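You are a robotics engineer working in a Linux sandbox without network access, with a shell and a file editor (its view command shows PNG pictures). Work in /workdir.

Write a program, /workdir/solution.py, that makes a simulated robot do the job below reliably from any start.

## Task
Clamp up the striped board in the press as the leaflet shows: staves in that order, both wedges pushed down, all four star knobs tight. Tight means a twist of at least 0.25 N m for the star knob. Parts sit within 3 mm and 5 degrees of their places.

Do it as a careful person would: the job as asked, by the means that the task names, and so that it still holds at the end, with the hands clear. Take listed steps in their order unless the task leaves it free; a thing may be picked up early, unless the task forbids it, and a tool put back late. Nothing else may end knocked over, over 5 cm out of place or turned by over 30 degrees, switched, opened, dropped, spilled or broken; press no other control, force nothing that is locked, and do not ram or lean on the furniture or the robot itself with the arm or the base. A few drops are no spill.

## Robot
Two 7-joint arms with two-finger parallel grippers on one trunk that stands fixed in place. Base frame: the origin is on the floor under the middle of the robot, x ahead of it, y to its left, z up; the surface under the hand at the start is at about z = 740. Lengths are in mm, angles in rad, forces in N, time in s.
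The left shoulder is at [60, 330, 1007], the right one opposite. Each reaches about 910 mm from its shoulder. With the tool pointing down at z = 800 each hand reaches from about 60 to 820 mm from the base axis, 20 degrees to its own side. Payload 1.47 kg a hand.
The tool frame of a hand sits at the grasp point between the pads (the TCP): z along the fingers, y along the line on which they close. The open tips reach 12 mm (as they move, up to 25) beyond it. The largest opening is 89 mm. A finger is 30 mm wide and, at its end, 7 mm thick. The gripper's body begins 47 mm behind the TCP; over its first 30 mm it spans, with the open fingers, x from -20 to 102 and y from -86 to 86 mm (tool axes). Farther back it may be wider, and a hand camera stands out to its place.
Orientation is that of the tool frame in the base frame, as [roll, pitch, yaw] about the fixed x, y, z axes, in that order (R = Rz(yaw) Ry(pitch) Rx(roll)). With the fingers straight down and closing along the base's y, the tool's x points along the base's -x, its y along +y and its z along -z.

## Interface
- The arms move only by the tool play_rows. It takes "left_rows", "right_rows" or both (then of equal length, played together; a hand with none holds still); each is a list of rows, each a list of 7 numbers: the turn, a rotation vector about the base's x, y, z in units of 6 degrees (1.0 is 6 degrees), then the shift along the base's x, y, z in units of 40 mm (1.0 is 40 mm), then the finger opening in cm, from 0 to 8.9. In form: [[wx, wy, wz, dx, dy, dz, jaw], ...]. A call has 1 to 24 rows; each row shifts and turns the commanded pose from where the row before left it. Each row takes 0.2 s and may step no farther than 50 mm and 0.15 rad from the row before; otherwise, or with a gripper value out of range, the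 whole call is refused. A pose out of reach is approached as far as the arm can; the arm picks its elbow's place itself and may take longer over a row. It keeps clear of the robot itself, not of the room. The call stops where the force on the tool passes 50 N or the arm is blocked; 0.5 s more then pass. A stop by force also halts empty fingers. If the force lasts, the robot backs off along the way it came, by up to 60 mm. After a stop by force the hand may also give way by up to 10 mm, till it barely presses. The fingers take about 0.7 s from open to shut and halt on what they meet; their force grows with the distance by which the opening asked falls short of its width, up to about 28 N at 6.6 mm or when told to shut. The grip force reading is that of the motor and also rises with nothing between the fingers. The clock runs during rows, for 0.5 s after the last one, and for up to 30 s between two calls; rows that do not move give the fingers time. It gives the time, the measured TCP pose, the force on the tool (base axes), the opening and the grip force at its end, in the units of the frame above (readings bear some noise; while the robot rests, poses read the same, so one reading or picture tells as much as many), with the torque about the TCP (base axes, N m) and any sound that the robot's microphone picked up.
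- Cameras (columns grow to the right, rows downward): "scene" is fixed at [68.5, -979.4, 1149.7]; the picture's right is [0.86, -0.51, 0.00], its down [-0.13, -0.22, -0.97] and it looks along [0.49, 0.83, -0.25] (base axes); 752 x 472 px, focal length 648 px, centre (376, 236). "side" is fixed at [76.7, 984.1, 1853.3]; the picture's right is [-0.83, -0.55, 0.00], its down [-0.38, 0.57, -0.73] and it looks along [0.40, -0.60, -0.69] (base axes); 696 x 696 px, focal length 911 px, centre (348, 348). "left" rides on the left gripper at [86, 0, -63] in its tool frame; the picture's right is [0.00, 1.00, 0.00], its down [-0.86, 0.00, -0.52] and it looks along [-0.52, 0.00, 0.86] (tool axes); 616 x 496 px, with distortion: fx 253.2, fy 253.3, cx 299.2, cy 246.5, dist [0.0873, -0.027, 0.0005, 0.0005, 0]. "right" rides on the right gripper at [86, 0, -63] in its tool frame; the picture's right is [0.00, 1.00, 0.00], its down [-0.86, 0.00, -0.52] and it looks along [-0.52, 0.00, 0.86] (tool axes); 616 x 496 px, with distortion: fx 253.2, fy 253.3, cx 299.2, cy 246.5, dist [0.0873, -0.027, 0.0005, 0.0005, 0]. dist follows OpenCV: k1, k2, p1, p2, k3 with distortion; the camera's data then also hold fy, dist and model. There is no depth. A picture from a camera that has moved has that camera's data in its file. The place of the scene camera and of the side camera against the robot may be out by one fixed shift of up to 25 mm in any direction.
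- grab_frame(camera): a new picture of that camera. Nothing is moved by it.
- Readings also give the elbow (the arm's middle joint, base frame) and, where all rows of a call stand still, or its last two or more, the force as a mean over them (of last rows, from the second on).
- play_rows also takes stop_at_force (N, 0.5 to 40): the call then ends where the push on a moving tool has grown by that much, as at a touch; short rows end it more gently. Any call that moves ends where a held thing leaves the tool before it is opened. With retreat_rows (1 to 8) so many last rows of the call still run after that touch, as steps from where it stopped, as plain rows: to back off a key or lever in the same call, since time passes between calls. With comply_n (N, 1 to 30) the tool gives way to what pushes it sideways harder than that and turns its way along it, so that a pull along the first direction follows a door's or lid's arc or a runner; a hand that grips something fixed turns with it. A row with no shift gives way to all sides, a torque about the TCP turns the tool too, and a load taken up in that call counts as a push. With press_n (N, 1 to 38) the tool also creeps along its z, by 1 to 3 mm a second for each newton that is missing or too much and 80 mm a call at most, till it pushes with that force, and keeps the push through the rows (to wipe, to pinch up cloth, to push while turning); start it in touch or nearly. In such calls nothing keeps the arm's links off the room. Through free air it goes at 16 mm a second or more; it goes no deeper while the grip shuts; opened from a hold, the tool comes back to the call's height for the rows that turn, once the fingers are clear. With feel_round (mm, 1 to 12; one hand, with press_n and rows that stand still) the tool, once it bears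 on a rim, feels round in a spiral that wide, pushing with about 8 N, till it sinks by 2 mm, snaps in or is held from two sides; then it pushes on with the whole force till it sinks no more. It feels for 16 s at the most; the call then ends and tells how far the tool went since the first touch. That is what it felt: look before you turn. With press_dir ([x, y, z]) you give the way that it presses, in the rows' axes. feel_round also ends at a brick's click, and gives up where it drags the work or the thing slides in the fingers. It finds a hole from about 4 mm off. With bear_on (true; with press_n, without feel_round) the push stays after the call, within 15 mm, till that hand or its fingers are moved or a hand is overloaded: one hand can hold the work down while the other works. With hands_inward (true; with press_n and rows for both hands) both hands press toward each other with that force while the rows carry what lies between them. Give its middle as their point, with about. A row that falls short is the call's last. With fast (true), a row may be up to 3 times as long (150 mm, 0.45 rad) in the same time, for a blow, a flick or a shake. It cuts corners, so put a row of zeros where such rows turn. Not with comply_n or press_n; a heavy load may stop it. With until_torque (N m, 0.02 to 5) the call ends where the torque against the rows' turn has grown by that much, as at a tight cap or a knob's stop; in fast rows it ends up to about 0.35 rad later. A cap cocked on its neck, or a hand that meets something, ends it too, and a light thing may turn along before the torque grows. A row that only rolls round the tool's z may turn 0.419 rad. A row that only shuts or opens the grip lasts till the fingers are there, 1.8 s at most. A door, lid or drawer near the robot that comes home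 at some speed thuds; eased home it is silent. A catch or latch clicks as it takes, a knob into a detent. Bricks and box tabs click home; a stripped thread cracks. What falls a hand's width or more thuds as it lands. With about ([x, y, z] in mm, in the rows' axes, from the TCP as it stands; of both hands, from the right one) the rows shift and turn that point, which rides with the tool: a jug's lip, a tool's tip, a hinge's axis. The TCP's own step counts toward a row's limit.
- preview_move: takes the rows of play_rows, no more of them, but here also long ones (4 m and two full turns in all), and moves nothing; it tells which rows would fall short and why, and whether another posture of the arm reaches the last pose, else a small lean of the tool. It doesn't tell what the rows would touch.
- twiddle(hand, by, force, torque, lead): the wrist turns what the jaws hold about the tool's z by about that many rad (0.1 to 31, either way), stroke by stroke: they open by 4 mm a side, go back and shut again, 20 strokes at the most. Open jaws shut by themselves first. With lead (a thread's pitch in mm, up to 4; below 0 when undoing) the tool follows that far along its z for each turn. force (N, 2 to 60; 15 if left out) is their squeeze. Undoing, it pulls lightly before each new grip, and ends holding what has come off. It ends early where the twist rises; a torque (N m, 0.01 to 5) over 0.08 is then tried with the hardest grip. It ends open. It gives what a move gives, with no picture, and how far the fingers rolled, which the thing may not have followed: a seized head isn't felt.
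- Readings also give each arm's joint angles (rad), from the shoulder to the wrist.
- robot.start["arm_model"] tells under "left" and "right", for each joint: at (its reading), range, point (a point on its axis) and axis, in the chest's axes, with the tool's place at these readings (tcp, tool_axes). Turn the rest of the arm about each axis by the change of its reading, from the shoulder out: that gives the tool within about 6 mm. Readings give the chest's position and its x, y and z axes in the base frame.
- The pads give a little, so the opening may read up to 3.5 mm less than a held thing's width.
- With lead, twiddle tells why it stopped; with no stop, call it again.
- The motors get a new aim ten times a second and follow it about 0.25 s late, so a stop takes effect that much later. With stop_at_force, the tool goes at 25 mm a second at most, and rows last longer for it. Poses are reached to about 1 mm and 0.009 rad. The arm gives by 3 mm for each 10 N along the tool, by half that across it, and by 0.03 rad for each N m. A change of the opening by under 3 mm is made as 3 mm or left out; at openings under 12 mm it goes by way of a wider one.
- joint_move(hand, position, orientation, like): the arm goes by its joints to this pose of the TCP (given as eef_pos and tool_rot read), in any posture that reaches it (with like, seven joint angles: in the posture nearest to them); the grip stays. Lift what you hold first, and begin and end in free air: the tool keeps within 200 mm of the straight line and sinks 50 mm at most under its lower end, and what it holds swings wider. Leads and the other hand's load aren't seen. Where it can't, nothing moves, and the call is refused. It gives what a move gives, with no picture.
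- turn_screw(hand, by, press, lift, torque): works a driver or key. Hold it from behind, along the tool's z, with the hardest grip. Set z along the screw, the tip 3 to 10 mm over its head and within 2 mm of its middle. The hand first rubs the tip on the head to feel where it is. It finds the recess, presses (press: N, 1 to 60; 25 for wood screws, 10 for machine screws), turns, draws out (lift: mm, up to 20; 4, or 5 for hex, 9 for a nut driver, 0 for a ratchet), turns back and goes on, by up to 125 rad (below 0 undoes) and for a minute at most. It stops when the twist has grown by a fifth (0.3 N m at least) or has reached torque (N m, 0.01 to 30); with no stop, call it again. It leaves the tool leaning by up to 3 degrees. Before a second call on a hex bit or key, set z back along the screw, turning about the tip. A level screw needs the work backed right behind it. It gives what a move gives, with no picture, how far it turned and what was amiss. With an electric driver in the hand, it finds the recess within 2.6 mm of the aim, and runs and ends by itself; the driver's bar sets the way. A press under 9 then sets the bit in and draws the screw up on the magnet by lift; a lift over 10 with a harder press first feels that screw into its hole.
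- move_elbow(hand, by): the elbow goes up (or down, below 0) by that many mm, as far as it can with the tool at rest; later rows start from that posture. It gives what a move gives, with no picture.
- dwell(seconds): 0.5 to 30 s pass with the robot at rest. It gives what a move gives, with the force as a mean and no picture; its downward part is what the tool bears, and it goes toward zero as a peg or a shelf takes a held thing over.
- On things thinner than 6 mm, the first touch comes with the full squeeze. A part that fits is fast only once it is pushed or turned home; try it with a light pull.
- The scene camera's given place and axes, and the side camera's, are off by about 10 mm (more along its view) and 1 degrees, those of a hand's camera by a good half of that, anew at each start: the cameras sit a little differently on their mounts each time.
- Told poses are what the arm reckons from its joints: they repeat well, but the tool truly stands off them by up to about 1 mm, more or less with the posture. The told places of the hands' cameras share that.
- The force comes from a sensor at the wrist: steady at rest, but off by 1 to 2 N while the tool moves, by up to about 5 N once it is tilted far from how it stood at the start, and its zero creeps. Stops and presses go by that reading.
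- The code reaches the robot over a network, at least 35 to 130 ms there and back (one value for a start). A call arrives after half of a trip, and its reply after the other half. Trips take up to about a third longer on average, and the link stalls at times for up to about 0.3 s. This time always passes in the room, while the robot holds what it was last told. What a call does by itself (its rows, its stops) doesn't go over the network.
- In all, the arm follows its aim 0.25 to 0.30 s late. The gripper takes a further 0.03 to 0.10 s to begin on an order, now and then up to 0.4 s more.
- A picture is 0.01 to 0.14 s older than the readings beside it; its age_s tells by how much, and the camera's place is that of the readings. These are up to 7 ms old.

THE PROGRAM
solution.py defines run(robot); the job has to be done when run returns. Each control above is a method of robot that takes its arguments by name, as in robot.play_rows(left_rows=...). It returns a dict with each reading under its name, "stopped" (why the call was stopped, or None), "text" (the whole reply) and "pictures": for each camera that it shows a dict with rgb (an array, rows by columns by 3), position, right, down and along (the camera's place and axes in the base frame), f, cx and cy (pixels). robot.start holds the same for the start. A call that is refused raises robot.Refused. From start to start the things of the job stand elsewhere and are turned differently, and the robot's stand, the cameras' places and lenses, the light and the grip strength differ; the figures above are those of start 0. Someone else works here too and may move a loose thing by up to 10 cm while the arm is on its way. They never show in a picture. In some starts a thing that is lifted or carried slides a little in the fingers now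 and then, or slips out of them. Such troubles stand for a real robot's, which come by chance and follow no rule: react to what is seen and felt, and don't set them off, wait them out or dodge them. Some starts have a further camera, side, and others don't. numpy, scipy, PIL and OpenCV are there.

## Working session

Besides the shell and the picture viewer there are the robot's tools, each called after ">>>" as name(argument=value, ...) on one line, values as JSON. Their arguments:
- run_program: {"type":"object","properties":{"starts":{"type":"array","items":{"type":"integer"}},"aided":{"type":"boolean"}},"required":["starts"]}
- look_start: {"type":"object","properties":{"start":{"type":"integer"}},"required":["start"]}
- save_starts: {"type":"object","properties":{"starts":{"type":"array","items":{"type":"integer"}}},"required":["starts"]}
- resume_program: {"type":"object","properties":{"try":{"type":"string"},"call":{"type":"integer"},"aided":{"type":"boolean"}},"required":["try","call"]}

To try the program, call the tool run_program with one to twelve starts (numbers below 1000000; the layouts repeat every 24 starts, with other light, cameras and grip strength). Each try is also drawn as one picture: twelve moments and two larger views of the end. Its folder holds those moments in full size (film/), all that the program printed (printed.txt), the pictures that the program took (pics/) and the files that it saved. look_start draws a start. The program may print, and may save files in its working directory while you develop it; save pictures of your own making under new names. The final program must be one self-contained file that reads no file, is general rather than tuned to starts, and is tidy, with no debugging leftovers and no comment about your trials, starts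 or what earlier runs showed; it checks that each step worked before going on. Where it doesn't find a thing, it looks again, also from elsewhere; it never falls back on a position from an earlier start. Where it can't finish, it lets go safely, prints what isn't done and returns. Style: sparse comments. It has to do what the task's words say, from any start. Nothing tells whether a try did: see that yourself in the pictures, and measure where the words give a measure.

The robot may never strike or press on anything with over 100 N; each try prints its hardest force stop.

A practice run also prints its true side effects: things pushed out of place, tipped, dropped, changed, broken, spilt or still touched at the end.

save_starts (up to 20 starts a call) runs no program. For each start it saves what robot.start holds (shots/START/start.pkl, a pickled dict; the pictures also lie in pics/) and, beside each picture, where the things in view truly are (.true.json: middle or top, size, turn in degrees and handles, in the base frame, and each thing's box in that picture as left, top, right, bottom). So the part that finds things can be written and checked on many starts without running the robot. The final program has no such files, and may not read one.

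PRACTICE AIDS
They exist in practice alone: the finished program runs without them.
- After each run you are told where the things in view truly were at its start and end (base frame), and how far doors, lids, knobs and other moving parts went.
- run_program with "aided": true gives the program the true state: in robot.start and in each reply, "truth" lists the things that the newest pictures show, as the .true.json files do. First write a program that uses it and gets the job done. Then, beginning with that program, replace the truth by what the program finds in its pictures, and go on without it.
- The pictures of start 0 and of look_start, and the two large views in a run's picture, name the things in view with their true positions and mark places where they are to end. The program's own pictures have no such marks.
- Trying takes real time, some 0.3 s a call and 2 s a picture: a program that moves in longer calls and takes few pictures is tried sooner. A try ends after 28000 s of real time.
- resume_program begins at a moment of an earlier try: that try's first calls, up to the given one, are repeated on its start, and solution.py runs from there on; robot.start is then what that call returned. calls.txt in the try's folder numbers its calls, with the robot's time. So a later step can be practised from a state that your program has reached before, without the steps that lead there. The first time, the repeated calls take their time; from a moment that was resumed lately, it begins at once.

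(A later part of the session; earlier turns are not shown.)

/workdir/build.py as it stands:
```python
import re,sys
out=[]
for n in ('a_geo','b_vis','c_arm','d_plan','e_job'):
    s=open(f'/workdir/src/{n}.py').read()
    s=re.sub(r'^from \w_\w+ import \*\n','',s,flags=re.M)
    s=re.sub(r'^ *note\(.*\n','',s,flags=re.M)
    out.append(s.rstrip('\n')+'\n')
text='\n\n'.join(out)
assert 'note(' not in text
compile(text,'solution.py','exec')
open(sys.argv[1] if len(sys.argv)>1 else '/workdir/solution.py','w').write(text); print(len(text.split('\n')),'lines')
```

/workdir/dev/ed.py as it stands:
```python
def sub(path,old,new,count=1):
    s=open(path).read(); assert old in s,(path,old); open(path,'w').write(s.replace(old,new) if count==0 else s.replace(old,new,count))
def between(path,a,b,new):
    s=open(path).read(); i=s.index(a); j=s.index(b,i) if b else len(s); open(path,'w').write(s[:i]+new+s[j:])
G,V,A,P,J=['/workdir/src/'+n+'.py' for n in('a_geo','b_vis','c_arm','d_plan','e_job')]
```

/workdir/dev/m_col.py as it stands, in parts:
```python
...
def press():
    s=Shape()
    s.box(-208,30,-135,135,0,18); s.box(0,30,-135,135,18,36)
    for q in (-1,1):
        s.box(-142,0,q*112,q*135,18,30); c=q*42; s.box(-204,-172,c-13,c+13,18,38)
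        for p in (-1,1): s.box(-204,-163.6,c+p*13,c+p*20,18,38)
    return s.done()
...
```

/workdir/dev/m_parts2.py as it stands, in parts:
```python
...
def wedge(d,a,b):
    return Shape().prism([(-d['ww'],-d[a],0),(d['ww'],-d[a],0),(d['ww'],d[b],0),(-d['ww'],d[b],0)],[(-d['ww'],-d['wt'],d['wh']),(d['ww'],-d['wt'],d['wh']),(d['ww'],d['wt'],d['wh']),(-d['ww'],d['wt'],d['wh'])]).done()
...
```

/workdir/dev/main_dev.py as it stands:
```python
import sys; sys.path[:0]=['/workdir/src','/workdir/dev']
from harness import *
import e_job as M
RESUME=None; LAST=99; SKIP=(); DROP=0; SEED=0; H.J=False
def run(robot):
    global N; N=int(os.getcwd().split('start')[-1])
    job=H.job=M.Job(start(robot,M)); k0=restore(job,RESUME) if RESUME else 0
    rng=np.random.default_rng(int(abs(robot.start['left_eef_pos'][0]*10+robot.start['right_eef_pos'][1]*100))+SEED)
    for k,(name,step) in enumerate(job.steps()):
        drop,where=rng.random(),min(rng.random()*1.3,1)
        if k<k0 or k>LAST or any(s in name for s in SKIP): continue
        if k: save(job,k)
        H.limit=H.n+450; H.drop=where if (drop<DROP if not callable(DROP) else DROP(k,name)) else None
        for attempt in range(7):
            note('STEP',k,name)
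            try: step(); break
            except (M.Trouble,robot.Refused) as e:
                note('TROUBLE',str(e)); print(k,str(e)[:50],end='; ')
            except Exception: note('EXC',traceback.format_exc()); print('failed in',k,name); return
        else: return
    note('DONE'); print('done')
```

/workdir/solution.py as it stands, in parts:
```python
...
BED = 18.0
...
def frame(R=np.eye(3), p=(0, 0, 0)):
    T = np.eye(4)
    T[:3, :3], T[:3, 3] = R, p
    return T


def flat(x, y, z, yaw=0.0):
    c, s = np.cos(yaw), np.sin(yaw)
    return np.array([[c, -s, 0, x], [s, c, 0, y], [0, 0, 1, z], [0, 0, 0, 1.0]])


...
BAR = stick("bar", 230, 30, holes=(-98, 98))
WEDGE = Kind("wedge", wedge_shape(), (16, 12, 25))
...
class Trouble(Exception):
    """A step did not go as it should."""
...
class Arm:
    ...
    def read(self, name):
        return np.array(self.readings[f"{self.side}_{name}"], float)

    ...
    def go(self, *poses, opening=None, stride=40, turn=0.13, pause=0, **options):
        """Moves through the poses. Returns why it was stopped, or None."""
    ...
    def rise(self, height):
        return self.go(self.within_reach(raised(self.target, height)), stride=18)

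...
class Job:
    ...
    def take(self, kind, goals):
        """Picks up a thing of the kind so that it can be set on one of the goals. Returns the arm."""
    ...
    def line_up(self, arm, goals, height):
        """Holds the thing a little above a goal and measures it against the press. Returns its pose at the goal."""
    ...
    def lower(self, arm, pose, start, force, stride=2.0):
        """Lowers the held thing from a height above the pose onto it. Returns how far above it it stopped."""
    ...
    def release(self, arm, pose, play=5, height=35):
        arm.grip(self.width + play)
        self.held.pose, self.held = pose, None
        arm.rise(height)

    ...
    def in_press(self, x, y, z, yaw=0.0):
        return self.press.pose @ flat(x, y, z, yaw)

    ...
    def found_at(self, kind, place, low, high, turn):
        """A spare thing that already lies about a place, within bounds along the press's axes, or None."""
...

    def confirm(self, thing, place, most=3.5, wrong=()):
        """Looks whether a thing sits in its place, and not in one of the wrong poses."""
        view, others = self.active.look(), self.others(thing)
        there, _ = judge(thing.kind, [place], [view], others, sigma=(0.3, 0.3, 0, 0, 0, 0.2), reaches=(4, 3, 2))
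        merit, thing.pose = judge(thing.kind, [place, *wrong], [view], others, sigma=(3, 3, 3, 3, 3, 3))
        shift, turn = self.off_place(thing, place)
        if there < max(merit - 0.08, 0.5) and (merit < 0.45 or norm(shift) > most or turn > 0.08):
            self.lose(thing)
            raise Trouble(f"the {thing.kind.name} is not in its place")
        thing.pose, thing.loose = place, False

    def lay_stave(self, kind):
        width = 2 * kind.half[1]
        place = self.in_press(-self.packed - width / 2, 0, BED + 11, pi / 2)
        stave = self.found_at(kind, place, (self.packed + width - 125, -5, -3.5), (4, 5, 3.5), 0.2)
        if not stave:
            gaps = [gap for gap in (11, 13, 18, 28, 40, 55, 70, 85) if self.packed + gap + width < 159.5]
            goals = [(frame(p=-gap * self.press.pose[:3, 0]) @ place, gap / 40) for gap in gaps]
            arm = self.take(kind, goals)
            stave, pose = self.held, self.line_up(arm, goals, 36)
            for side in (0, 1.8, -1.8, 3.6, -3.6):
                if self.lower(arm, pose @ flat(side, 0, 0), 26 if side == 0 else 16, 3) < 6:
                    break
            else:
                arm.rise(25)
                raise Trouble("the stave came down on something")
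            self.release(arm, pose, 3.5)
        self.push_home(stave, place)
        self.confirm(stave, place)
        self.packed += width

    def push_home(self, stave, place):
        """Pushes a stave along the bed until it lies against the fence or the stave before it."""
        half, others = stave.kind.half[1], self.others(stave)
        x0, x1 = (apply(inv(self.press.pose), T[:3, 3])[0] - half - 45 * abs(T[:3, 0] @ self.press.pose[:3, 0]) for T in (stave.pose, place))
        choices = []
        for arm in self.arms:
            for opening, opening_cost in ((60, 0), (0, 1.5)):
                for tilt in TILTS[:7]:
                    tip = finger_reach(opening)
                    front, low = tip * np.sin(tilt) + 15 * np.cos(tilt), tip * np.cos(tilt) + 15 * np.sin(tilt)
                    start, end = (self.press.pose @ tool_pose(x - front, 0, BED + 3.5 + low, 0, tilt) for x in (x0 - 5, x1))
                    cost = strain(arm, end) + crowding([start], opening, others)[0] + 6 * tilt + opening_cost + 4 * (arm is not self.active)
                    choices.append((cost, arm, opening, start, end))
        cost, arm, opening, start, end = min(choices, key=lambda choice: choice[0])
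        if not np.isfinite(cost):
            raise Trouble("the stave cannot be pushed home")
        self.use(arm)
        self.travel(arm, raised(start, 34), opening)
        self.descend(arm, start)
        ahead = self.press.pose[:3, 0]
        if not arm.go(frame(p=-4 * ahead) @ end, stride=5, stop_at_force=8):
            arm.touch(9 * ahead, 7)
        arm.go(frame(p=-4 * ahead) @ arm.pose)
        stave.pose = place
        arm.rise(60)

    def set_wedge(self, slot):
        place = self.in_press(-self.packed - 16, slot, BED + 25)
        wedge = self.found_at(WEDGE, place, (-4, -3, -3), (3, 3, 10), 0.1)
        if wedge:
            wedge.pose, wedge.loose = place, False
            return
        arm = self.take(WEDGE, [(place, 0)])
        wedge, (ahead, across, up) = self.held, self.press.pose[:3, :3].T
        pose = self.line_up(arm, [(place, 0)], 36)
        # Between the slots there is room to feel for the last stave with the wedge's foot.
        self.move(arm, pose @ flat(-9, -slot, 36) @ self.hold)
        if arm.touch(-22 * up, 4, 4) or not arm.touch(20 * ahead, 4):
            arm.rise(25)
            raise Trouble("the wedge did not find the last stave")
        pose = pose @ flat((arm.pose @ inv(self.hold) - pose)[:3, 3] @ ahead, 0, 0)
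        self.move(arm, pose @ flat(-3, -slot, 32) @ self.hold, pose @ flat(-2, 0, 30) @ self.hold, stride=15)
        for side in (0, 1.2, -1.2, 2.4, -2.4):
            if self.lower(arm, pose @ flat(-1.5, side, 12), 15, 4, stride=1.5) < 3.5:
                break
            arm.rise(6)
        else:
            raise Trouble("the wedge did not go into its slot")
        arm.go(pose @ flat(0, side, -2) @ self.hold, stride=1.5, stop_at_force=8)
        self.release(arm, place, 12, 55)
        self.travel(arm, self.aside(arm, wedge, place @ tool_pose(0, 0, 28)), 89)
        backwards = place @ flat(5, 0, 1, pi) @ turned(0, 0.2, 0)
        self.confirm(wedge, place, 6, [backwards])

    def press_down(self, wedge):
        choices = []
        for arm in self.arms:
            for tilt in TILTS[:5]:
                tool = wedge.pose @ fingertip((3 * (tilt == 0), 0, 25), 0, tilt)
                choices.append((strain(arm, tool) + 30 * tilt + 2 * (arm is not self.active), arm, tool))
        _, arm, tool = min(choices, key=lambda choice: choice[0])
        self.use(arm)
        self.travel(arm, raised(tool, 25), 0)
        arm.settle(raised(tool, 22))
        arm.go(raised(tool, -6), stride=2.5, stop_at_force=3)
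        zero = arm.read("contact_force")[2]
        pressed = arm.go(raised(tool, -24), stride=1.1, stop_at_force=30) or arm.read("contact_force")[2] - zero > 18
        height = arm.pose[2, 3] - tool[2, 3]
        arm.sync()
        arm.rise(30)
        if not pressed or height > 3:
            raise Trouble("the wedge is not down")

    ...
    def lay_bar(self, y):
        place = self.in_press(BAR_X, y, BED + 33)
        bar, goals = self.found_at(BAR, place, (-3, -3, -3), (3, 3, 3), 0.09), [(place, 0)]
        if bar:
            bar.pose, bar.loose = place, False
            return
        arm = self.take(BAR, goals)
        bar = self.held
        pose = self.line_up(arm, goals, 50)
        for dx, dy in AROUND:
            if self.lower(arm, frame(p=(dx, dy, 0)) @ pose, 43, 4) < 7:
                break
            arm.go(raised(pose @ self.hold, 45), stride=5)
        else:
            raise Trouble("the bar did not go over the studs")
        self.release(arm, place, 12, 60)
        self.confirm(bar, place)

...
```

View /workdir/runs/032_start318/v0261.jpg

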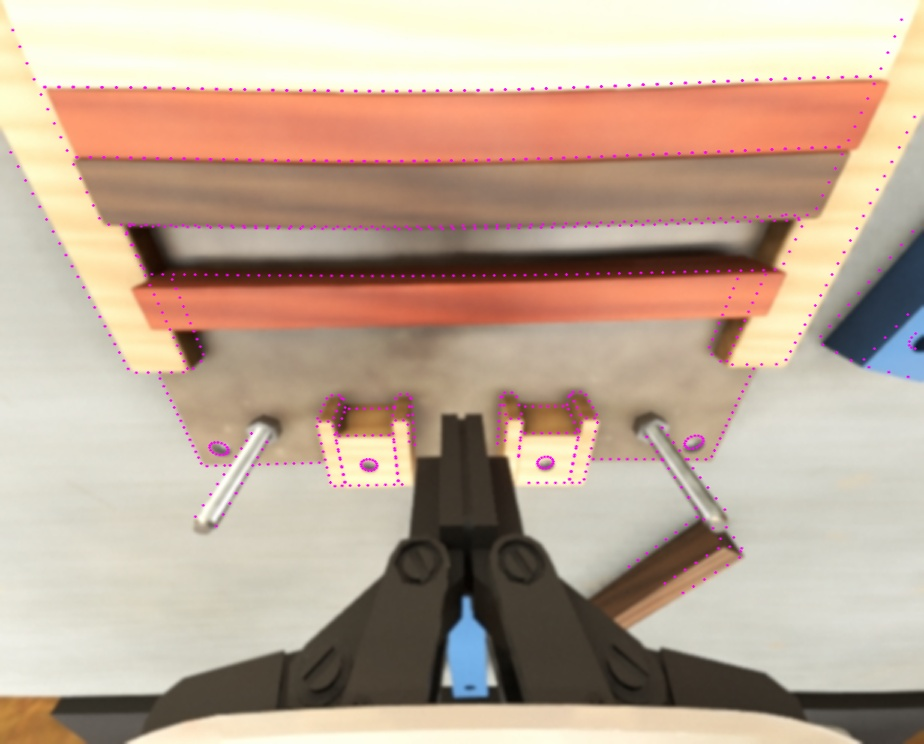

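```bash
cd /workdir; cp -r src tmp/src_bak7; cat > dev/e26.py <<'EOF'
from ed import *
sub(J,'''    def confirm(self, thing, place, most=3.5, wrong=()):''','''    def in_place(self, kind, place, low, high, turn):
        """Whether a spare thing already lies in a place; it then counts as set."""
        thing = self.found_at(kind, place, low, high, turn)
        if thing:
            thing.pose, thing.loose = place, False
        return bool(thing)

    def confirm(self, thing, place, most=3.5, wrong=()):''')
between(J,'    def lay_stave(self, kind):','    def push_home(self','''    def lay_stave(self, kind):
        width = 2 * kind.half[1]
        place = self.in_press(-self.packed - width / 2, 0, BED + 11, pi / 2)
        if not self.in_place(kind, place, (-2, -3, -3), (3, 3, 3), 0.04):
            stave = self.found_at(kind, place, (self.packed + width - 125, -5, -3.5), (4, 5, 3.5), 0.2) or self.bring_stave(kind, place)
            self.push_home(stave, place)
            self.confirm(stave, place)
        self.packed += width

    def bring_stave(self, kind, place):
        """Sets a stave on the bed, far enough short of its place to leave room for the fingers."""
        gaps = [gap for gap in (11, 13, 18, 28, 40, 55, 70, 85) if self.packed + gap + 2 * kind.half[1] < 159.5]
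        goals = [(frame(p=-gap * self.press.pose[:3, 0]) @ place, gap / 40) for gap in gaps]
        arm = self.take(kind, goals)
        stave, pose = self.held, self.line_up(arm, goals, 36)
        for side in (0, 1.8, -1.8, 3.6, -3.6):
            if self.lower(arm, pose @ flat(side, 0, 0), 26 if side == 0 else 16, 3) < 6:
                self.release(arm, pose, 3.5)
                return stave
        arm.rise(25)
        raise Trouble("the stave came down on something")

''')
sub(J,'''        wedge = self.found_at(WEDGE, place, (-4, -3, -3), (3, 3, 10), 0.1)
        if wedge:
            wedge.pose, wedge.loose = place, False
            return
''','''        if self.in_place(WEDGE, place, (-4, -3, -3), (3, 3, 10), 0.1):
            return
''')
sub(J,'''        bar, goals = self.found_at(BAR, place, (-3, -3, -3), (3, 3, 3), 0.09), [(place, 0)]
        if bar:
            bar.pose, bar.loose = place, False
            return
        arm = self.take(BAR, goals)
        bar = self.held
        pose = self.line_up(arm, goals, 50)
''','''        if self.in_place(BAR, place, (-3, -3, -3), (3, 3, 3), 0.09):
            return
        arm = self.take(BAR, [(place, 0)])
        bar, pose = self.held, self.line_up(arm, [(place, 0)], 50)
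''')
sub(J,'if not pressed or height > 3:','if not pressed or height > 5:')
EOF
cd dev; python e26.py; cd ..; python build.py; diff solution.py tmp/solution_v4.py; python -m pyflakes solution.py 2>&1 | head; cp solution.py tmp/solution_v5.py
```

```text
1978 lines
1705,1711d1704
<     def in_place(self, kind, place, low, high, turn):
<         """Whether a spare thing already lies in a place; it then counts as set."""
<         thing = self.found_at(kind, place, low, high, turn)
<         if thing:
<             thing.pose, thing.loose = place, False
<         return bool(thing)
< 
1726,1729c1719,1733
<         if not self.in_place(kind, place, (-2, -3, -3), (3, 3, 3), 0.04):
<             stave = self.found_at(kind, place, (self.packed + width - 125, -5, -3.5), (4, 5, 3.5), 0.2) or self.bring_stave(kind, place)
<             self.push_home(stave, place)
<             self.confirm(stave, place)
---
>         stave = self.found_at(kind, place, (self.packed + width - 125, -5, -3.5), (4, 5, 3.5), 0.2)
>         if not stave:
>             gaps = [gap for gap in (11, 13, 18, 28, 40, 55, 70, 85) if self.packed + gap + width < 159.5]
>             goals = [(frame(p=-gap * self.press.pose[:3, 0]) @ place, gap / 40) for gap in gaps]
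>             arm = self.take(kind, goals)
>             stave, pose = self.held, self.line_up(arm, goals, 36)
>             for side in (0, 1.8, -1.8, 3.6, -3.6):
>                 if self.lower(arm, pose @ flat(side, 0, 0), 26 if side == 0 else 16, 3) < 6:
>                     break
>             else:
>                 arm.rise(25)
>                 raise Trouble("the stave came down on something")
>             self.release(arm, pose, 3.5)
>         self.push_home(stave, place)
>         self.confirm(stave, place)
1732,1744d1735
<     def bring_stave(self, kind, place):
<         """Sets a stave on the bed, far enough short of its place to leave room for the fingers."""
<         gaps = [gap for gap in (11, 13, 18, 28, 40, 55, 70, 85) if self.packed + gap + 2 * kind.half[1] < 159.5]
<         goals = [(frame(p=-gap * self.press.pose[:3, 0]) @ place, gap / 40) for gap in gaps]
<         arm = self.take(kind, goals)
<         stave, pose = self.held, self.line_up(arm, goals, 36)
<         for side in (0, 1.8, -1.8, 3.6, -3.6):
<             if self.lower(arm, pose @ flat(side, 0, 0), 26 if side == 0 else 16, 3) < 6:
<                 self.release(arm, pose, 3.5)
<                 return stave
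<         arm.rise(25)
<         raise Trouble("the stave came down on something")
< 
1773c1764,1766
<         if self.in_place(WEDGE, place, (-4, -3, -3), (3, 3, 10), 0.1):
---
>         wedge = self.found_at(WEDGE, place, (-4, -3, -3), (3, 3, 10), 0.1)
>         if wedge:
>             wedge.pose, wedge.loose = place, False
1813c1806
<         if not pressed or height > 5:
---
>         if not pressed or height > 3:
1822c1815,1817
<         if self.in_place(BAR, place, (-3, -3, -3), (3, 3, 3), 0.09):
---
>         bar, goals = self.found_at(BAR, place, (-3, -3, -3), (3, 3, 3), 0.09), [(place, 0)]
>         if bar:
>             bar.pose, bar.loose = place, False
1824,1825c1819,1821
<         arm = self.take(BAR, [(place, 0)])
<         bar, pose = self.held, self.line_up(arm, [(place, 0)], 50)
---
>         arm = self.take(BAR, goals)
>         bar = self.held
>         pose = self.line_up(arm, goals, 50)
python3.13: No module named pyflakes
```

```bash
cd /workdir; cat > dev/e27.py <<'EOF'
from ed import *
sub(J,'''        arm.go(frame(p=-4 * ahead) @ arm.pose)
        stave.pose = place
''','''        arm.go(frame(p=-4 * ahead) @ arm.pose)
''')
EOF
cd dev; python e27.py; cd ..; python build.py; cp solution.py tmp/solution_v5.py; sed 's/LAST=99/LAST=2/' dev/main_dev.py > solution.py
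```

```text
1977 lines
```

>>> run_program(starts=[316], aided=true)

```text
start 316: the program ran to its end; ended at 178 s after 101 calls; force stops 0; side effects: none; picture: runs/033_start316/film.png
truly, at the start (base frame, mm): walnut stave middle [705.0, 413.0, 751.0], turned -92.0 degrees; ash stave middle [780.0, 416.0, 751.0], turned 104.0 degrees; padauk stave middle [597.0, 479.0, 751.0], turned -91.0 degrees; walnut stave middle [636.0, 452.0, 751.0], turned -89.0 degrees; padauk stave middle [472.0, 456.0, 751.0], turned -79.0 degrees; ash stave middle [361.0, 194.0, 751.0], turned 115.0 degrees; walnut stave middle [389.0, -226.0, 751.0], turned 96.0 degrees; yellow wedge middle [842.0, -263.0, 765.0], turned 44.0 degrees; blue clamping bar middle [604.0, -31.0, 751.0], turned -101.0 degrees; yellow wedge middle [557.0, -347.0, 765.0], turned 10.0 degrees; blue clamping bar middle [681.0, -103.0, 751.0], turned -89.0 degrees; star knob middle [671.0, -176.0, 771.0], turned -84.0 degrees; star knob middle [678.0, -246.0, 771.0], turned -84.0 degrees; star knob middle [741.0, -169.0, 771.0], turned -84.0 degrees; star knob middle [748.0, -239.0, 771.0], turned -84.0 degrees; cell cover middle [440.0, -760.0, 751.0], turned -90.0 degrees
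truly, at the end (base frame, mm): walnut stave middle [721.0, 149.0, 769.0], turned -90.0 degrees; ash stave middle [780.0, 416.0, 751.0], turned 104.0 degrees; padauk stave middle [597.0, 479.0, 751.0], turned -91.0 degrees; walnut stave middle [636.0, 452.0, 751.0], turned -89.0 degrees; padauk stave middle [472.0, 456.0, 751.0], turned -79.0 degrees; ash stave middle [697.0, 150.0, 769.0], turned 90.0 degrees; walnut stave middle [389.0, -226.0, 751.0], turned 96.0 degrees; yellow wedge middle [842.0, -263.0, 765.0], turned 44.0 degrees; blue clamping bar middle [604.0, -31.0, 751.0], turned -101.0 degrees; yellow wedge middle [557.0, -347.0, 765.0], turned 10.0 degrees; blue clamping bar middle [681.0, -103.0, 751.0], turned -89.0 degrees; star knob middle [671.0, -176.0, 771.0], turned -84.0 degrees; star knob middle [678.0, -246.0, 771.0], turned -84.0 degrees; star knob middle [741.0, -169.0, 771.0], turned -84.0 degrees; star knob middle [748.0, -239.0, 771.0], turned -84.0 degrees; press leaflet middle [949.0, 208.0, 873.0], turned -92.0 degrees
1 the walnut is not in its place; done
```

```bash
cd /workdir; grep -E "confirm|pushed|located|TROUBLE|STEP" runs/033_start316/log.txt | cut -c1-120; cp tmp/solution_v5.py solution.py; python -c "import ast;ast.parse(open('solution.py').read())"
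```

```text
   0    0.0 STEP 0 find the press and the parts
  34   61.5 STEP 1 lay stave 1 (walnut)
  58  116.9 pushed 0.92 [-1.7  0.   0. ]
  62  120.1 confirm walnut 0.54 0.95 [3.3 4.  8.5] 0.05
  62  120.1 TROUBLE the walnut is not in its place
  62  120.1 STEP 1 lay stave 1 (walnut)
  72  133.5 located walnut 0.91 <721.0 148.6 770.1 y-90.4 t0.0>
  72  133.5 STEP 2 lay stave 2 (ash)
  97  174.6 pushed 1.12 [-1.8 -0.4  0.4]
 101  177.8 confirm ash 0.64 0.81 [-0.5 -0.9  1.1] 0.03
```

>>> run_program(starts=[324,325,326,327,328,329,330,331,332,333,334,335])

```text
start 324: the program ran to its end; ended at 1524 s after 926 calls; force stops 0; side effects: none; picture: runs/034_start324/film.png
truly, at the start (base frame, mm): walnut stave middle [622.0, 154.0, 751.0], turned 2.0 degrees; ash stave middle [838.0, 355.0, 751.0], turned 17.0 degrees; padauk stave middle [357.0, 313.0, 751.0], turned 174.0 degrees; walnut stave middle [665.0, 324.0, 751.0], turned -86.0 degrees; padauk stave middle [380.0, 117.0, 751.0], turned -103.0 degrees; ash stave middle [608.0, 315.0, 751.0], turned -91.0 degrees; walnut stave middle [411.0, -408.0, 751.0], turned -84.0 degrees; yellow wedge middle [465.0, -126.0, 765.0], turned -45.0 degrees; blue clamping bar middle [637.0, -195.0, 751.0], turned -84.0 degrees; yellow wedge middle [352.0, -104.0, 765.0], turned 47.0 degrees; blue clamping bar middle [698.0, -275.0, 751.0], turned -97.0 degrees; star knob middle [732.0, -373.0, 771.0], turned -76.0 degrees; star knob middle [750.0, -440.0, 771.0], turned -76.0 degrees; star knob middle [800.0, -355.0, 771.0], turned -76.0 degrees; star knob middle [818.0, -423.0, 771.0], turned -76.0 degrees
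truly, at the end (base frame, mm): walnut stave middle [593.0, 0.0, 769.0], turned -90.0 degrees; ash stave middle [617.0, -1.0, 769.0], turned -90.0 degrees; padauk stave middle [640.0, -1.0, 769.0], turned 90.0 degrees; walnut stave middle [721.0, 0.0, 769.0], turned -90.0 degrees; padauk stave middle [674.0, -1.0, 769.0], turned 90.0 degrees; ash stave middle [697.0, -1.0, 769.0], turned -90.0 degrees; walnut stave middle [657.0, 0.0, 769.0], turned -90.0 degrees; yellow wedge middle [568.0, -42.0, 783.0], turned -90.0 degrees; blue clamping bar middle [647.0, 95.0, 791.0], turned -90.0 degrees; yellow wedge middle [568.0, 42.0, 783.0], turned -90.0 degrees; blue clamping bar middle [648.0, -95.0, 791.0], turned -90.0 degrees; star knob middle [549.0, -95.0, 813.0], turned -58.0 degrees; star knob middle [549.0, 95.0, 813.0], turned 13.0 degrees; star knob middle [745.0, -95.0, 813.0], turned -47.0 degrees; star knob middle [745.0, 95.0, 813.0], turned -104.0 degrees; cell cover middle [440.0, -910.0, 751.0], turned -90.0 degrees
The board is clamped up.

start 325: the program ran to its end; ended at 1536 s after 920 calls; force stops 0; side effects: none; picture: runs/034_start325/film.png
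truly, at the start (base frame, mm): walnut stave middle [704.0, 338.0, 751.0], turned -85.0 degrees; ash stave middle [821.0, 435.0, 751.0], turned -94.0 degrees; padauk stave middle [524.0, 433.0, 751.0], turned -93.0 degrees; walnut stave middle [658.0, 350.0, 751.0], turned -90.0 degrees; padauk stave middle [428.0, 280.0, 751.0], turned 72.0 degrees; ash stave middle [593.0, 388.0, 751.0], turned -102.0 degrees; walnut stave middle [351.0, -165.0, 751.0], turned 142.0 degrees; yellow wedge middle [581.0, -129.0, 765.0], turned -110.0 degrees; blue clamping bar middle [850.0, -305.0, 751.0], turned -2.0 degrees; yellow wedge middle [635.0, -395.0, 765.0], turned -98.0 degrees; blue clamping bar middle [692.0, -190.0, 751.0], turned -85.0 degrees; star knob middle [663.0, -264.0, 771.0], turned -88.0 degrees; star knob middle [665.0, -334.0, 771.0], turned -88.0 degrees; star knob middle [733.0, -262.0, 771.0], turned -88.0 degrees; star knob middle [735.0, -332.0, 771.0], turned -88.0 degrees; knob holder middle [652.0, -300.0, 755.0], turned -88.0 degrees
truly, at the end (base frame, mm): walnut stave middle [721.0, 50.0, 769.0], turned 90.0 degrees; ash stave middle [617.0, 50.0, 769.0], turned -90.0 degrees; padauk stave middle [674.0, 49.0, 769.0], turned -90.0 degrees; walnut stave middle [657.0, 49.0, 769.0], turned -90.0 degrees; padauk stave middle [640.0, 50.0, 769.0], turned 90.0 degrees; ash stave middle [697.0, 49.0, 769.0], turned -90.0 degrees; walnut stave middle [593.0, 50.0, 769.0], turned 90.0 degrees; yellow wedge middle [568.0, 92.0, 783.0], turned -90.0 degrees; blue clamping bar middle [648.0, 145.0, 791.0], turned 90.0 degrees; yellow wedge middle [568.0, 8.0, 783.0], turned -90.0 degrees; blue clamping bar middle [648.0, -45.0, 791.0], turned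 -90.0 degrees; star knob middle [745.0, 145.0, 813.0], turned -156.0 degrees; star knob middle [549.0, 145.0, 813.0], turned -14.0 degrees; star knob middle [745.0, -45.0, 813.0], turned -75.0 degrees; star knob middle [549.0, -45.0, 813.0], turned 35.0 degrees; cell cover middle [440.0, -860.0, 751.0], turned -90.0 degrees
lay stave 1 (walnut): the walnut is not in its place
The board is clamped up.

start 326: the program ran to its end; ended at 1573 s after 1023 calls; force stops 0; side effects: none; picture: runs/034_start326/film.png
truly, at the start (base frame, mm): walnut stave middle [756.0, 400.0, 751.0], turned -90.0 degrees; ash stave middle [878.0, 486.0, 751.0], turned 42.0 degrees; padauk stave middle [731.0, 263.0, 751.0], turned 1.0 degrees; walnut stave middle [660.0, 532.0, 751.0], turned 83.0 degrees; padauk stave middle [560.0, 403.0, 751.0], turned -109.0 degrees; ash stave middle [447.0, 382.0, 751.0], turned -70.0 degrees; walnut stave middle [428.0, -67.0, 751.0], turned -17.0 degrees; yellow wedge middle [896.0, -258.0, 765.0], turned 115.0 degrees; blue clamping bar middle [497.0, 133.0, 751.0], turned 155.0 degrees; yellow wedge middle [715.0, -106.0, 765.0], turned 15.0 degrees; blue clamping bar middle [732.0, -416.0, 751.0], turned -68.0 degrees; star knob middle [646.0, -217.0, 771.0], turned -75.0 degrees; star knob middle [664.0, -285.0, 771.0], turned -75.0 degrees; star knob middle [713.0, -199.0, 771.0], turned -75.0 degrees; star knob middle [732.0, -266.0, 771.0], turned -75.0 degrees; knob holder middle [643.0, -254.0, 755.0], turned -75.0 degrees
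truly, at the end (base frame, mm): walnut stave middle [707.0, 100.0, 769.0], turned -90.0 degrees; ash stave middle [667.0, 99.0, 769.0], turned -90.0 degrees; padauk stave middle [690.0, 100.0, 769.0], turned -90.0 degrees; walnut stave middle [771.0, 100.0, 769.0], turned -90.0 degrees; padauk stave middle [724.0, 100.0, 769.0], turned -90.0 degrees; ash stave middle [747.0, 100.0, 769.0], turned -90.0 degrees; walnut stave middle [643.0, 100.0, 769.0], turned -90.0 degrees; yellow wedge middle [618.0, 142.0, 783.0], turned -90.0 degrees; blue clamping bar middle [698.0, 195.0, 791.0], turned -90.0 degrees; yellow wedge middle [618.0, 57.0, 783.0], turned -90.0 degrees; blue clamping bar middle [698.0, 5.0, 791.0], turned -90.0 degrees; star knob middle [795.0, 195.0, 813.0], turned -45.0 degrees; star knob middle [599.0, 195.0, 813.0], turned -115.0 degrees; star knob middle [795.0, 5.0, 813.0], turned -160.0 degrees; star knob middle [599.0, 5.0, 813.0], turned -176.0 degrees; cell cover middle [490.0, -810.0, 751.0], turned -90.0 degrees
lay stave 1 (walnut): the fingers met something on their way down
The board is clamped up.

start 327: the program ran to its end; ended at 1536 s after 924 calls; force stops 0; side effects: none; picture: runs/034_start327/film.png
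truly, at the start (base frame, mm): walnut stave middle [706.0, 400.0, 751.0], turned -90.0 degrees; ash stave middle [752.0, 380.0, 751.0], turned -88.0 degrees; padauk stave middle [814.0, 381.0, 751.0], turned -90.0 degrees; walnut stave middle [657.0, 416.0, 751.0], turned 89.0 degrees; padauk stave middle [387.0, 424.0, 751.0], turned -23.0 degrees; ash stave middle [603.0, 405.0, 751.0], turned -89.0 degrees; walnut stave middle [489.0, -228.0, 751.0], turned -86.0 degrees; yellow wedge middle [776.0, -80.0, 765.0], turned -74.0 degrees; blue clamping bar middle [426.0, -144.0, 751.0], turned 172.0 degrees; yellow wedge middle [841.0, -369.0, 765.0], turned 155.0 degrees; blue clamping bar middle [650.0, -136.0, 751.0], turned -89.0 degrees; star knob middle [680.0, -229.0, 771.0], turned -90.0 degrees; star knob middle [680.0, -299.0, 771.0], turned -90.0 degrees; star knob middle [750.0, -228.0, 771.0], turned -90.0 degrees; star knob middle [750.0, -298.0, 771.0], turned -90.0 degrees; cell cover middle [440.0, -810.0, 751.0], turned -90.0 degrees
truly, at the end (base frame, mm): walnut stave middle [657.0, 99.0, 769.0], turned -90.0 degrees; ash stave middle [617.0, 99.0, 769.0], turned 90.0 degrees; padauk stave middle [640.0, 99.0, 769.0], turned -90.0 degrees; walnut stave middle [721.0, 101.0, 769.0], turned 90.0 degrees; padauk stave middle [674.0, 99.0, 769.0], turned -90.0 degrees; ash stave middle [697.0, 99.0, 769.0], turned -90.0 degrees; walnut stave middle [593.0, 100.0, 769.0], turned -90.0 degrees; yellow wedge middle [568.0, 59.0, 783.0], turned -90.0 degrees; blue clamping bar middle [648.0, 195.0, 791.0], turned -90.0 degrees; yellow wedge middle [568.0, 143.0, 783.0], turned -90.0 degrees; blue clamping bar middle [647.0, 6.0, 791.0], turned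 -90.0 degrees; star knob middle [745.0, 195.0, 813.0], turned -36.0 degrees; star knob middle [549.0, 195.0, 813.0], turned -105.0 degrees; star knob middle [745.0, 5.0, 813.0], turned -131.0 degrees; star knob middle [549.0, 5.0, 813.0], turned 10.0 degrees; cell cover middle [440.0, -810.0, 751.0], turned -90.0 degrees
lay stave 5 (padauk): the fingers met something on their way down
The board is clamped up.

start 328: the program ran to its end; ended at 1381 s after 869 calls; force stops 0; side effects: none; picture: runs/034_start328/film.png
truly, at the start (base frame, mm): walnut stave middle [706.0, 350.0, 751.0], turned -90.0 degrees; ash stave middle [780.0, 284.0, 751.0], turned 105.0 degrees; padauk stave middle [525.0, 314.0, 751.0], turned -102.0 degrees; walnut stave middle [660.0, 356.0, 751.0], turned 93.0 degrees; padauk stave middle [426.0, 338.0, 751.0], turned -102.0 degrees; ash stave middle [604.0, 350.0, 751.0], turned -90.0 degrees; walnut stave middle [618.0, -485.0, 751.0], turned 5.0 degrees; yellow wedge middle [812.0, -168.0, 765.0], turned 168.0 degrees; blue clamping bar middle [432.0, -46.0, 751.0], turned 156.0 degrees; yellow wedge middle [511.0, -297.0, 765.0], turned -46.0 degrees; blue clamping bar middle [630.0, -189.0, 751.0], turned -104.0 degrees; star knob middle [709.0, -289.0, 771.0], turned -90.0 degrees; star knob middle [709.0, -359.0, 771.0], turned -90.0 degrees; star knob middle [779.0, -289.0, 771.0], turned -90.0 degrees; star knob middle [779.0, -359.0, 771.0], turned -90.0 degrees; knob holder middle [696.0, -324.0, 755.0], turned -90.0 degrees
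truly, at the end (base frame, mm): walnut stave middle [657.0, 49.0, 769.0], turned -90.0 degrees; ash stave middle [617.0, 51.0, 769.0], turned 90.0 degrees; padauk stave middle [674.0, 50.0, 769.0], turned 90.0 degrees; walnut stave middle [721.0, 49.0, 769.0], turned 90.0 degrees; padauk stave middle [640.0, 51.0, 769.0], turned -90.0 degrees; ash stave middle [697.0, 50.0, 769.0], turned -90.0 degrees; walnut stave middle [593.0, 50.0, 769.0], turned 90.0 degrees; yellow wedge middle [568.0, 93.0, 783.0], turned -90.0 degrees; blue clamping bar middle [648.0, 145.0, 791.0], turned 90.0 degrees; yellow wedge middle [568.0, 8.0, 783.0], turned -90.0 degrees; blue clamping bar middle [648.0, -45.0, 791.0], turned -90.0 degrees; star knob middle [549.0, -45.0, 813.0], turned -31.0 degrees; star knob middle [549.0, 145.0, 813.0], turned 1.0 degrees; star knob middle [745.0, -45.0, 813.0], turned -79.0 degrees; star knob middle [745.0, 145.0, 813.0], turned -67.0 degrees; cell cover middle [440.0, -860.0, 751.0], turned -90.0 degrees
lay stave 2 (ash): the ash slipped out
The board is clamped up.

start 329: the program ran to its end; ended at 1387 s after 852 calls; force stops 0; side effects: none; picture: runs/034_start329/film.png
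truly, at the start (base frame, mm): walnut stave middle [693.0, 441.0, 751.0], turned -89.0 degrees; ash stave middle [843.0, 421.0, 751.0], turned -59.0 degrees; padauk stave middle [430.0, 203.0, 751.0], turned 177.0 degrees; walnut stave middle [409.0, 412.0, 751.0], turned -166.0 degrees; padauk stave middle [392.0, 298.0, 751.0], turned -17.0 degrees; ash stave middle [635.0, 373.0, 751.0], turned -95.0 degrees; walnut stave middle [384.0, -159.0, 751.0], turned 87.0 degrees; yellow wedge middle [392.0, 25.0, 765.0], turned -69.0 degrees; blue clamping bar middle [710.0, -108.0, 751.0], turned -85.0 degrees; yellow wedge middle [483.0, -27.0, 765.0], turned -146.0 degrees; blue clamping bar middle [748.0, -456.0, 751.0], turned 69.0 degrees; star knob middle [724.0, -260.0, 771.0], turned -104.0 degrees; star knob middle [707.0, -328.0, 771.0], turned -104.0 degrees; star knob middle [791.0, -277.0, 771.0], turned -104.0 degrees; star knob middle [774.0, -345.0, 771.0], turned -104.0 degrees; cell cover middle [440.0, -860.0, 751.0], turned -90.0 degrees
truly, at the end (base frame, mm): walnut stave middle [721.0, 49.0, 769.0], turned 90.0 degrees; ash stave middle [617.0, 50.0, 769.0], turned 90.0 degrees; padauk stave middle [674.0, 50.0, 769.0], turned -90.0 degrees; walnut stave middle [657.0, 49.0, 769.0], turned -90.0 degrees; padauk stave middle [640.0, 50.0, 769.0], turned -90.0 degrees; ash stave middle [697.0, 49.0, 769.0], turned -90.0 degrees; walnut stave middle [593.0, 49.0, 769.0], turned 90.0 degrees; yellow wedge middle [568.0, 91.0, 783.0], turned -90.0 degrees; blue clamping bar middle [648.0, 145.0, 791.0], turned -90.0 degrees; yellow wedge middle [568.0, 7.0, 783.0], turned -90.0 degrees; blue clamping bar middle [647.0, -45.0, 791.0], turned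 90.0 degrees; star knob middle [549.0, -45.0, 813.0], turned -116.0 degrees; star knob middle [549.0, 145.0, 813.0], turned 96.0 degrees; star knob middle [745.0, -45.0, 813.0], turned -126.0 degrees; star knob middle [745.0, 145.0, 813.0], turned -34.0 degrees; cell cover middle [440.0, -860.0, 751.0], turned -90.0 degrees
The board is clamped up.

start 330: the program ran to its end; ended at 1525 s after 977 calls; force stops 0; side effects: none; picture: runs/034_start330/film.png
truly, at the start (base frame, mm): walnut stave middle [703.0, 387.0, 751.0], turned -95.0 degrees; ash stave middle [761.0, 430.0, 751.0], turned -87.0 degrees; padauk stave middle [493.0, 444.0, 751.0], turned -100.0 degrees; walnut stave middle [637.0, 384.0, 751.0], turned -84.0 degrees; padauk stave middle [382.0, 184.0, 751.0], turned 82.0 degrees; ash stave middle [569.0, 436.0, 751.0], turned -95.0 degrees; walnut stave middle [537.0, -406.0, 751.0], turned -6.0 degrees; yellow wedge middle [850.0, -281.0, 765.0], turned 65.0 degrees; blue clamping bar middle [407.0, -11.0, 751.0], turned 63.0 degrees; yellow wedge middle [879.0, -206.0, 765.0], turned 3.0 degrees; blue clamping bar middle [720.0, -105.0, 751.0], turned -75.0 degrees; star knob middle [658.0, -224.0, 771.0], turned -95.0 degrees; star knob middle [652.0, -294.0, 771.0], turned -95.0 degrees; star knob middle [728.0, -231.0, 771.0], turned -95.0 degrees; star knob middle [721.0, -300.0, 771.0], turned -95.0 degrees; knob holder middle [643.0, -258.0, 755.0], turned -95.0 degrees
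truly, at the end (base frame, mm): walnut stave middle [721.0, 100.0, 769.0], turned -90.0 degrees; ash stave middle [617.0, 101.0, 769.0], turned -90.0 degrees; padauk stave middle [674.0, 100.0, 769.0], turned -90.0 degrees; walnut stave middle [657.0, 99.0, 769.0], turned -90.0 degrees; padauk stave middle [640.0, 99.0, 769.0], turned 90.0 degrees; ash stave middle [697.0, 101.0, 769.0], turned -90.0 degrees; walnut stave middle [593.0, 99.0, 769.0], turned 90.0 degrees; yellow wedge middle [568.0, 58.0, 783.0], turned -90.0 degrees; blue clamping bar middle [648.0, 195.0, 791.0], turned 90.0 degrees; yellow wedge middle [568.0, 143.0, 783.0], turned -90.0 degrees; blue clamping bar middle [647.0, 5.0, 791.0], turned -90.0 degrees; star knob middle [549.0, 195.0, 813.0], turned -119.0 degrees; star knob middle [745.0, 195.0, 813.0], turned 135.0 degrees; star knob middle [549.0, 5.0, 813.0], turned -72.0 degrees; star knob middle [745.0, 5.0, 813.0], turned -158.0 degrees; cell cover middle [440.0, -810.0, 751.0], turned -90.0 degrees
lay stave 7 (walnut): the walnut slipped out
The board is clamped up.

start 331: the program ran to its end; ended at 1408 s after 856 calls; force stops 0; side effects: none; picture: runs/034_start331/film.png
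truly, at the start (base frame, mm): walnut stave middle [767.0, 448.0, 751.0], turned -110.0 degrees; ash stave middle [878.0, 474.0, 751.0], turned -95.0 degrees; padauk stave middle [384.0, 437.0, 751.0], turned -79.0 degrees; walnut stave middle [668.0, 495.0, 751.0], turned -93.0 degrees; padauk stave middle [518.0, 509.0, 751.0], turned 81.0 degrees; ash stave middle [601.0, 454.0, 751.0], turned -89.0 degrees; walnut stave middle [481.0, -191.0, 751.0], turned 90.0 degrees; yellow wedge middle [623.0, -375.0, 765.0], turned -89.0 degrees; blue clamping bar middle [625.0, -36.0, 751.0], turned -87.0 degrees; yellow wedge middle [368.0, -114.0, 765.0], turned 74.0 degrees; blue clamping bar middle [685.0, -110.0, 751.0], turned -96.0 degrees; star knob middle [677.0, -194.0, 771.0], turned -88.0 degrees; star knob middle [679.0, -264.0, 771.0], turned -88.0 degrees; star knob middle [747.0, -192.0, 771.0], turned -88.0 degrees; star knob middle [749.0, -262.0, 771.0], turned -88.0 degrees; knob holder middle [666.0, -230.0, 755.0], turned -88.0 degrees
truly, at the end (base frame, mm): walnut stave middle [657.0, 148.0, 769.0], turned -90.0 degrees; ash stave middle [617.0, 150.0, 769.0], turned -90.0 degrees; padauk stave middle [640.0, 149.0, 769.0], turned -90.0 degrees; walnut stave middle [721.0, 151.0, 769.0], turned -90.0 degrees; padauk stave middle [674.0, 150.0, 769.0], turned -90.0 degrees; ash stave middle [697.0, 149.0, 769.0], turned 90.0 degrees; walnut stave middle [593.0, 151.0, 769.0], turned 90.0 degrees; yellow wedge middle [568.0, 108.0, 783.0], turned -90.0 degrees; blue clamping bar middle [647.0, 56.0, 791.0], turned -90.0 degrees; yellow wedge middle [568.0, 192.0, 783.0], turned -90.0 degrees; blue clamping bar middle [648.0, 245.0, 791.0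], turned -90.0 degrees; star knob middle [745.0, 245.0, 813.0], turned -22.0 degrees; star knob middle [549.0, 245.0, 813.0], turned -129.0 degrees; star knob middle [745.0, 55.0, 813.0], turned -29.0 degrees; star knob middle [549.0, 55.0, 813.0], turned 13.0 degrees; cell cover middle [440.0, -760.0, 751.0], turned -90.0 degrees
lay stave 5 (padauk): the padauk slipped out
The board is clamped up.

start 332: the program ran to its end; ended at 1475 s after 902 calls; force stops 0; side effects: none; picture: runs/034_start332/film.png
truly, at the start (base frame, mm): walnut stave middle [388.0, 143.0, 751.0], turned 83.0 degrees; ash stave middle [815.0, 466.0, 751.0], turned 118.0 degrees; padauk stave middle [548.0, 408.0, 751.0], turned -89.0 degrees; walnut stave middle [671.0, 371.0, 751.0], turned -85.0 degrees; padauk stave middle [467.0, 532.0, 751.0], turned -75.0 degrees; ash stave middle [600.0, 421.0, 751.0], turned -84.0 degrees; walnut stave middle [409.0, -274.0, 751.0], turned 82.0 degrees; yellow wedge middle [916.0, -241.0, 765.0], turned -81.0 degrees; blue clamping bar middle [661.0, -81.0, 751.0], turned 93.0 degrees; yellow wedge middle [558.0, -145.0, 765.0], turned 42.0 degrees; blue clamping bar middle [719.0, -183.0, 751.0], turned -91.0 degrees; star knob middle [679.0, -282.0, 771.0], turned -107.0 degrees; star knob middle [659.0, -349.0, 771.0], turned -107.0 degrees; star knob middle [746.0, -302.0, 771.0], turned -107.0 degrees; star knob middle [726.0, -369.0, 771.0], turned -107.0 degrees; knob holder middle [657.0, -312.0, 755.0], turned -107.0 degrees
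truly, at the end (base frame, mm): walnut stave middle [657.0, 100.0, 769.0], turned 90.0 degrees; ash stave middle [617.0, 101.0, 769.0], turned 90.0 degrees; padauk stave middle [674.0, 99.0, 769.0], turned -90.0 degrees; walnut stave middle [721.0, 99.0, 769.0], turned -90.0 degrees; padauk stave middle [640.0, 99.0, 769.0], turned -90.0 degrees; ash stave middle [697.0, 100.0, 769.0], turned -90.0 degrees; walnut stave middle [593.0, 100.0, 769.0], turned -90.0 degrees; yellow wedge middle [568.0, 142.0, 783.0], turned -90.0 degrees; blue clamping bar middle [648.0, 195.0, 791.0], turned 90.0 degrees; yellow wedge middle [568.0, 58.0, 783.0], turned -90.0 degrees; blue clamping bar middle [648.0, 5.0, 791.0], turned -90.0 degrees; star knob middle [549.0, 195.0, 813.0], turned -101.0 degrees; star knob middle [745.0, 195.0, 813.0], turned 86.0 degrees; star knob middle [549.0, 5.0, 813.0], turned -30.0 degrees; star knob middle [745.0, 5.0, 813.0], turned -103.0 degrees; cell cover middle [440.0, -810.0, 751.0], turned -90.0 degrees
The board is clamped up.

start 333: the program ran to its end; ended at 1351 s after 872 calls; force stops 0; side effects: none; picture: runs/034_start333/film.png
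truly, at the start (base frame, mm): walnut stave middle [701.0, 372.0, 751.0], turned -90.0 degrees; ash stave middle [758.0, 385.0, 751.0], turned -84.0 degrees; padauk stave middle [503.0, 525.0, 751.0], turned -64.0 degrees; walnut stave middle [658.0, 398.0, 751.0], turned -90.0 degrees; padauk stave middle [456.0, 305.0, 751.0], turned -157.0 degrees; ash stave middle [604.0, 403.0, 751.0], turned -94.0 degrees; walnut stave middle [459.0, -15.0, 751.0], turned -87.0 degrees; yellow wedge middle [462.0, -168.0, 765.0], turned -142.0 degrees; blue clamping bar middle [604.0, -76.0, 751.0], turned 76.0 degrees; yellow wedge middle [376.0, -49.0, 765.0], turned -172.0 degrees; blue clamping bar middle [662.0, -158.0, 751.0], turned -90.0 degrees; star knob middle [797.0, -250.0, 771.0], turned -104.0 degrees; star knob middle [780.0, -318.0, 771.0], turned -104.0 degrees; star knob middle [865.0, -267.0, 771.0], turned -104.0 degrees; star knob middle [848.0, -335.0, 771.0], turned -104.0 degrees; cell cover middle [440.0, -810.0, 751.0], turned -90.0 degrees
truly, at the end (base frame, mm): walnut stave middle [721.0, 100.0, 769.0], turned 90.0 degrees; ash stave middle [697.0, 98.0, 769.0], turned -90.0 degrees; padauk stave middle [674.0, 99.0, 769.0], turned -90.0 degrees; walnut stave middle [657.0, 100.0, 769.0], turned -90.0 degrees; padauk stave middle [640.0, 100.0, 769.0], turned -90.0 degrees; ash stave middle [617.0, 99.0, 769.0], turned -90.0 degrees; walnut stave middle [593.0, 99.0, 769.0], turned -90.0 degrees; yellow wedge middle [568.0, 58.0, 783.0], turned -90.0 degrees; blue clamping bar middle [647.0, 6.0, 791.0], turned 90.0 degrees; yellow wedge middle [568.0, 142.0, 783.0], turned -90.0 degrees; blue clamping bar middle [648.0, 195.0, 791.0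], turned -90.0 degrees; star knob middle [745.0, 5.0, 813.0], turned -84.0 degrees; star knob middle [549.0, 5.0, 813.0], turned 28.0 degrees; star knob middle [745.0, 195.0, 813.0], turned 137.0 degrees; star knob middle [549.0, 195.0, 813.0], turned -30.0 degrees; cell cover middle [440.0, -810.0, 751.0], turned -90.0 degrees
The board is clamped up.

start 334: the program ran to its end; ended at 1303 s after 802 calls; force stops 0; side effects: none; picture: runs/034_start334/film.png
truly, at the start (base frame, mm): walnut stave middle [620.0, 417.0, 751.0], turned 87.0 degrees; ash stave middle [838.0, 502.0, 751.0], turned 16.0 degrees; padauk stave middle [563.0, 433.0, 751.0], turned 92.0 degrees; walnut stave middle [678.0, 455.0, 751.0], turned -80.0 degrees; padauk stave middle [472.0, 458.0, 751.0], turned -81.0 degrees; ash stave middle [385.0, 258.0, 751.0], turned -92.0 degrees; walnut stave middle [498.0, -143.0, 751.0], turned -87.0 degrees; yellow wedge middle [421.0, -118.0, 765.0], turned -67.0 degrees; blue clamping bar middle [670.0, -32.0, 751.0], turned -89.0 degrees; yellow wedge middle [733.0, -363.0, 765.0], turned -99.0 degrees; blue clamping bar middle [689.0, -86.0, 751.0], turned -93.0 degrees; star knob middle [675.0, -162.0, 771.0], turned -90.0 degrees; star knob middle [675.0, -232.0, 771.0], turned -90.0 degrees; star knob middle [745.0, -163.0, 771.0], turned -90.0 degrees; star knob middle [745.0, -233.0, 771.0], turned -90.0 degrees
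truly, at the end (base frame, mm): walnut stave middle [657.0, 149.0, 769.0], turned 90.0 degrees; ash stave middle [697.0, 150.0, 769.0], turned 90.0 degrees; padauk stave middle [674.0, 150.0, 769.0], turned 90.0 degrees; walnut stave middle [721.0, 150.0, 769.0], turned -90.0 degrees; padauk stave middle [640.0, 150.0, 769.0], turned -90.0 degrees; ash stave middle [617.0, 151.0, 769.0], turned 90.0 degrees; walnut stave middle [593.0, 149.0, 769.0], turned 90.0 degrees; yellow wedge middle [568.0, 191.0, 783.0], turned -90.0 degrees; blue clamping bar middle [648.0, 56.0, 791.0], turned -90.0 degrees; yellow wedge middle [568.0, 108.0, 783.0], turned -90.0 degrees; blue clamping bar middle [648.0, 244.0, 791.0], turned -90.0 degrees; star knob middle [549.0, 245.0, 813.0], turned 54.0 degrees; star knob middle [745.0, 245.0, 813.0], turned -53.0 degrees; star knob middle [745.0, 55.0, 813.0], turned -142.0 degrees; star knob middle [549.0, 55.0, 813.0], turned 54.0 degrees; cell cover middle [440.0, -760.0, 751.0], turned -90.0 degrees
The board is clamped up.

start 335: the program ran to its end; ended at 1438 s after 908 calls; force stops 0; side effects: none; picture: runs/034_start335/film.png
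truly, at the start (base frame, mm): walnut stave middle [728.0, 346.0, 751.0], turned 96.0 degrees; ash stave middle [838.0, 470.0, 751.0], turned -104.0 degrees; padauk stave middle [482.0, 296.0, 751.0], turned 77.0 degrees; walnut stave middle [665.0, 374.0, 751.0], turned -91.0 degrees; padauk stave middle [610.0, 438.0, 751.0], turned -94.0 degrees; ash stave middle [399.0, 267.0, 751.0], turned 95.0 degrees; walnut stave middle [364.0, -12.0, 751.0], turned 131.0 degrees; yellow wedge middle [482.0, -1.0, 765.0], turned 178.0 degrees; blue clamping bar middle [658.0, -86.0, 751.0], turned -80.0 degrees; yellow wedge middle [455.0, -178.0, 765.0], turned -147.0 degrees; blue clamping bar middle [670.0, -154.0, 751.0], turned -90.0 degrees; star knob middle [800.0, -280.0, 771.0], turned -118.0 degrees; star knob middle [767.0, -342.0, 771.0], turned -118.0 degrees; star knob middle [862.0, -313.0, 771.0], turned -118.0 degrees; star knob middle [829.0, -374.0, 771.0], turned -118.0 degrees; cell cover middle [440.0, -810.0, 751.0], turned -90.0 degrees
truly, at the end (base frame, mm): walnut stave middle [721.0, 99.0, 769.0], turned 90.0 degrees; ash stave middle [617.0, 99.0, 769.0], turned -90.0 degrees; padauk stave middle [640.0, 98.0, 769.0], turned 90.0 degrees; walnut stave middle [657.0, 99.0, 769.0], turned -90.0 degrees; padauk stave middle [674.0, 98.0, 769.0], turned -90.0 degrees; ash stave middle [697.0, 100.0, 769.0], turned 90.0 degrees; walnut stave middle [593.0, 99.0, 769.0], turned 90.0 degrees; yellow wedge middle [568.0, 58.0, 783.0], turned -90.0 degrees; blue clamping bar middle [647.0, 195.0, 791.0], turned -90.0 degrees; yellow wedge middle [568.0, 142.0, 783.0], turned -90.0 degrees; blue clamping bar middle [647.0, 5.0, 791.0], turned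 -90.0 degrees; star knob middle [549.0, 195.0, 813.0], turned -102.0 degrees; star knob middle [549.0, 5.0, 813.0], turned -64.0 degrees; star knob middle [745.0, 195.0, 813.0], turned 85.0 degrees; star knob middle [745.0, 5.0, 813.0], turned -96.0 degrees; cell cover middle [440.0, -810.0, 751.0], turned -90.0 degrees
The board is clamped up.
```

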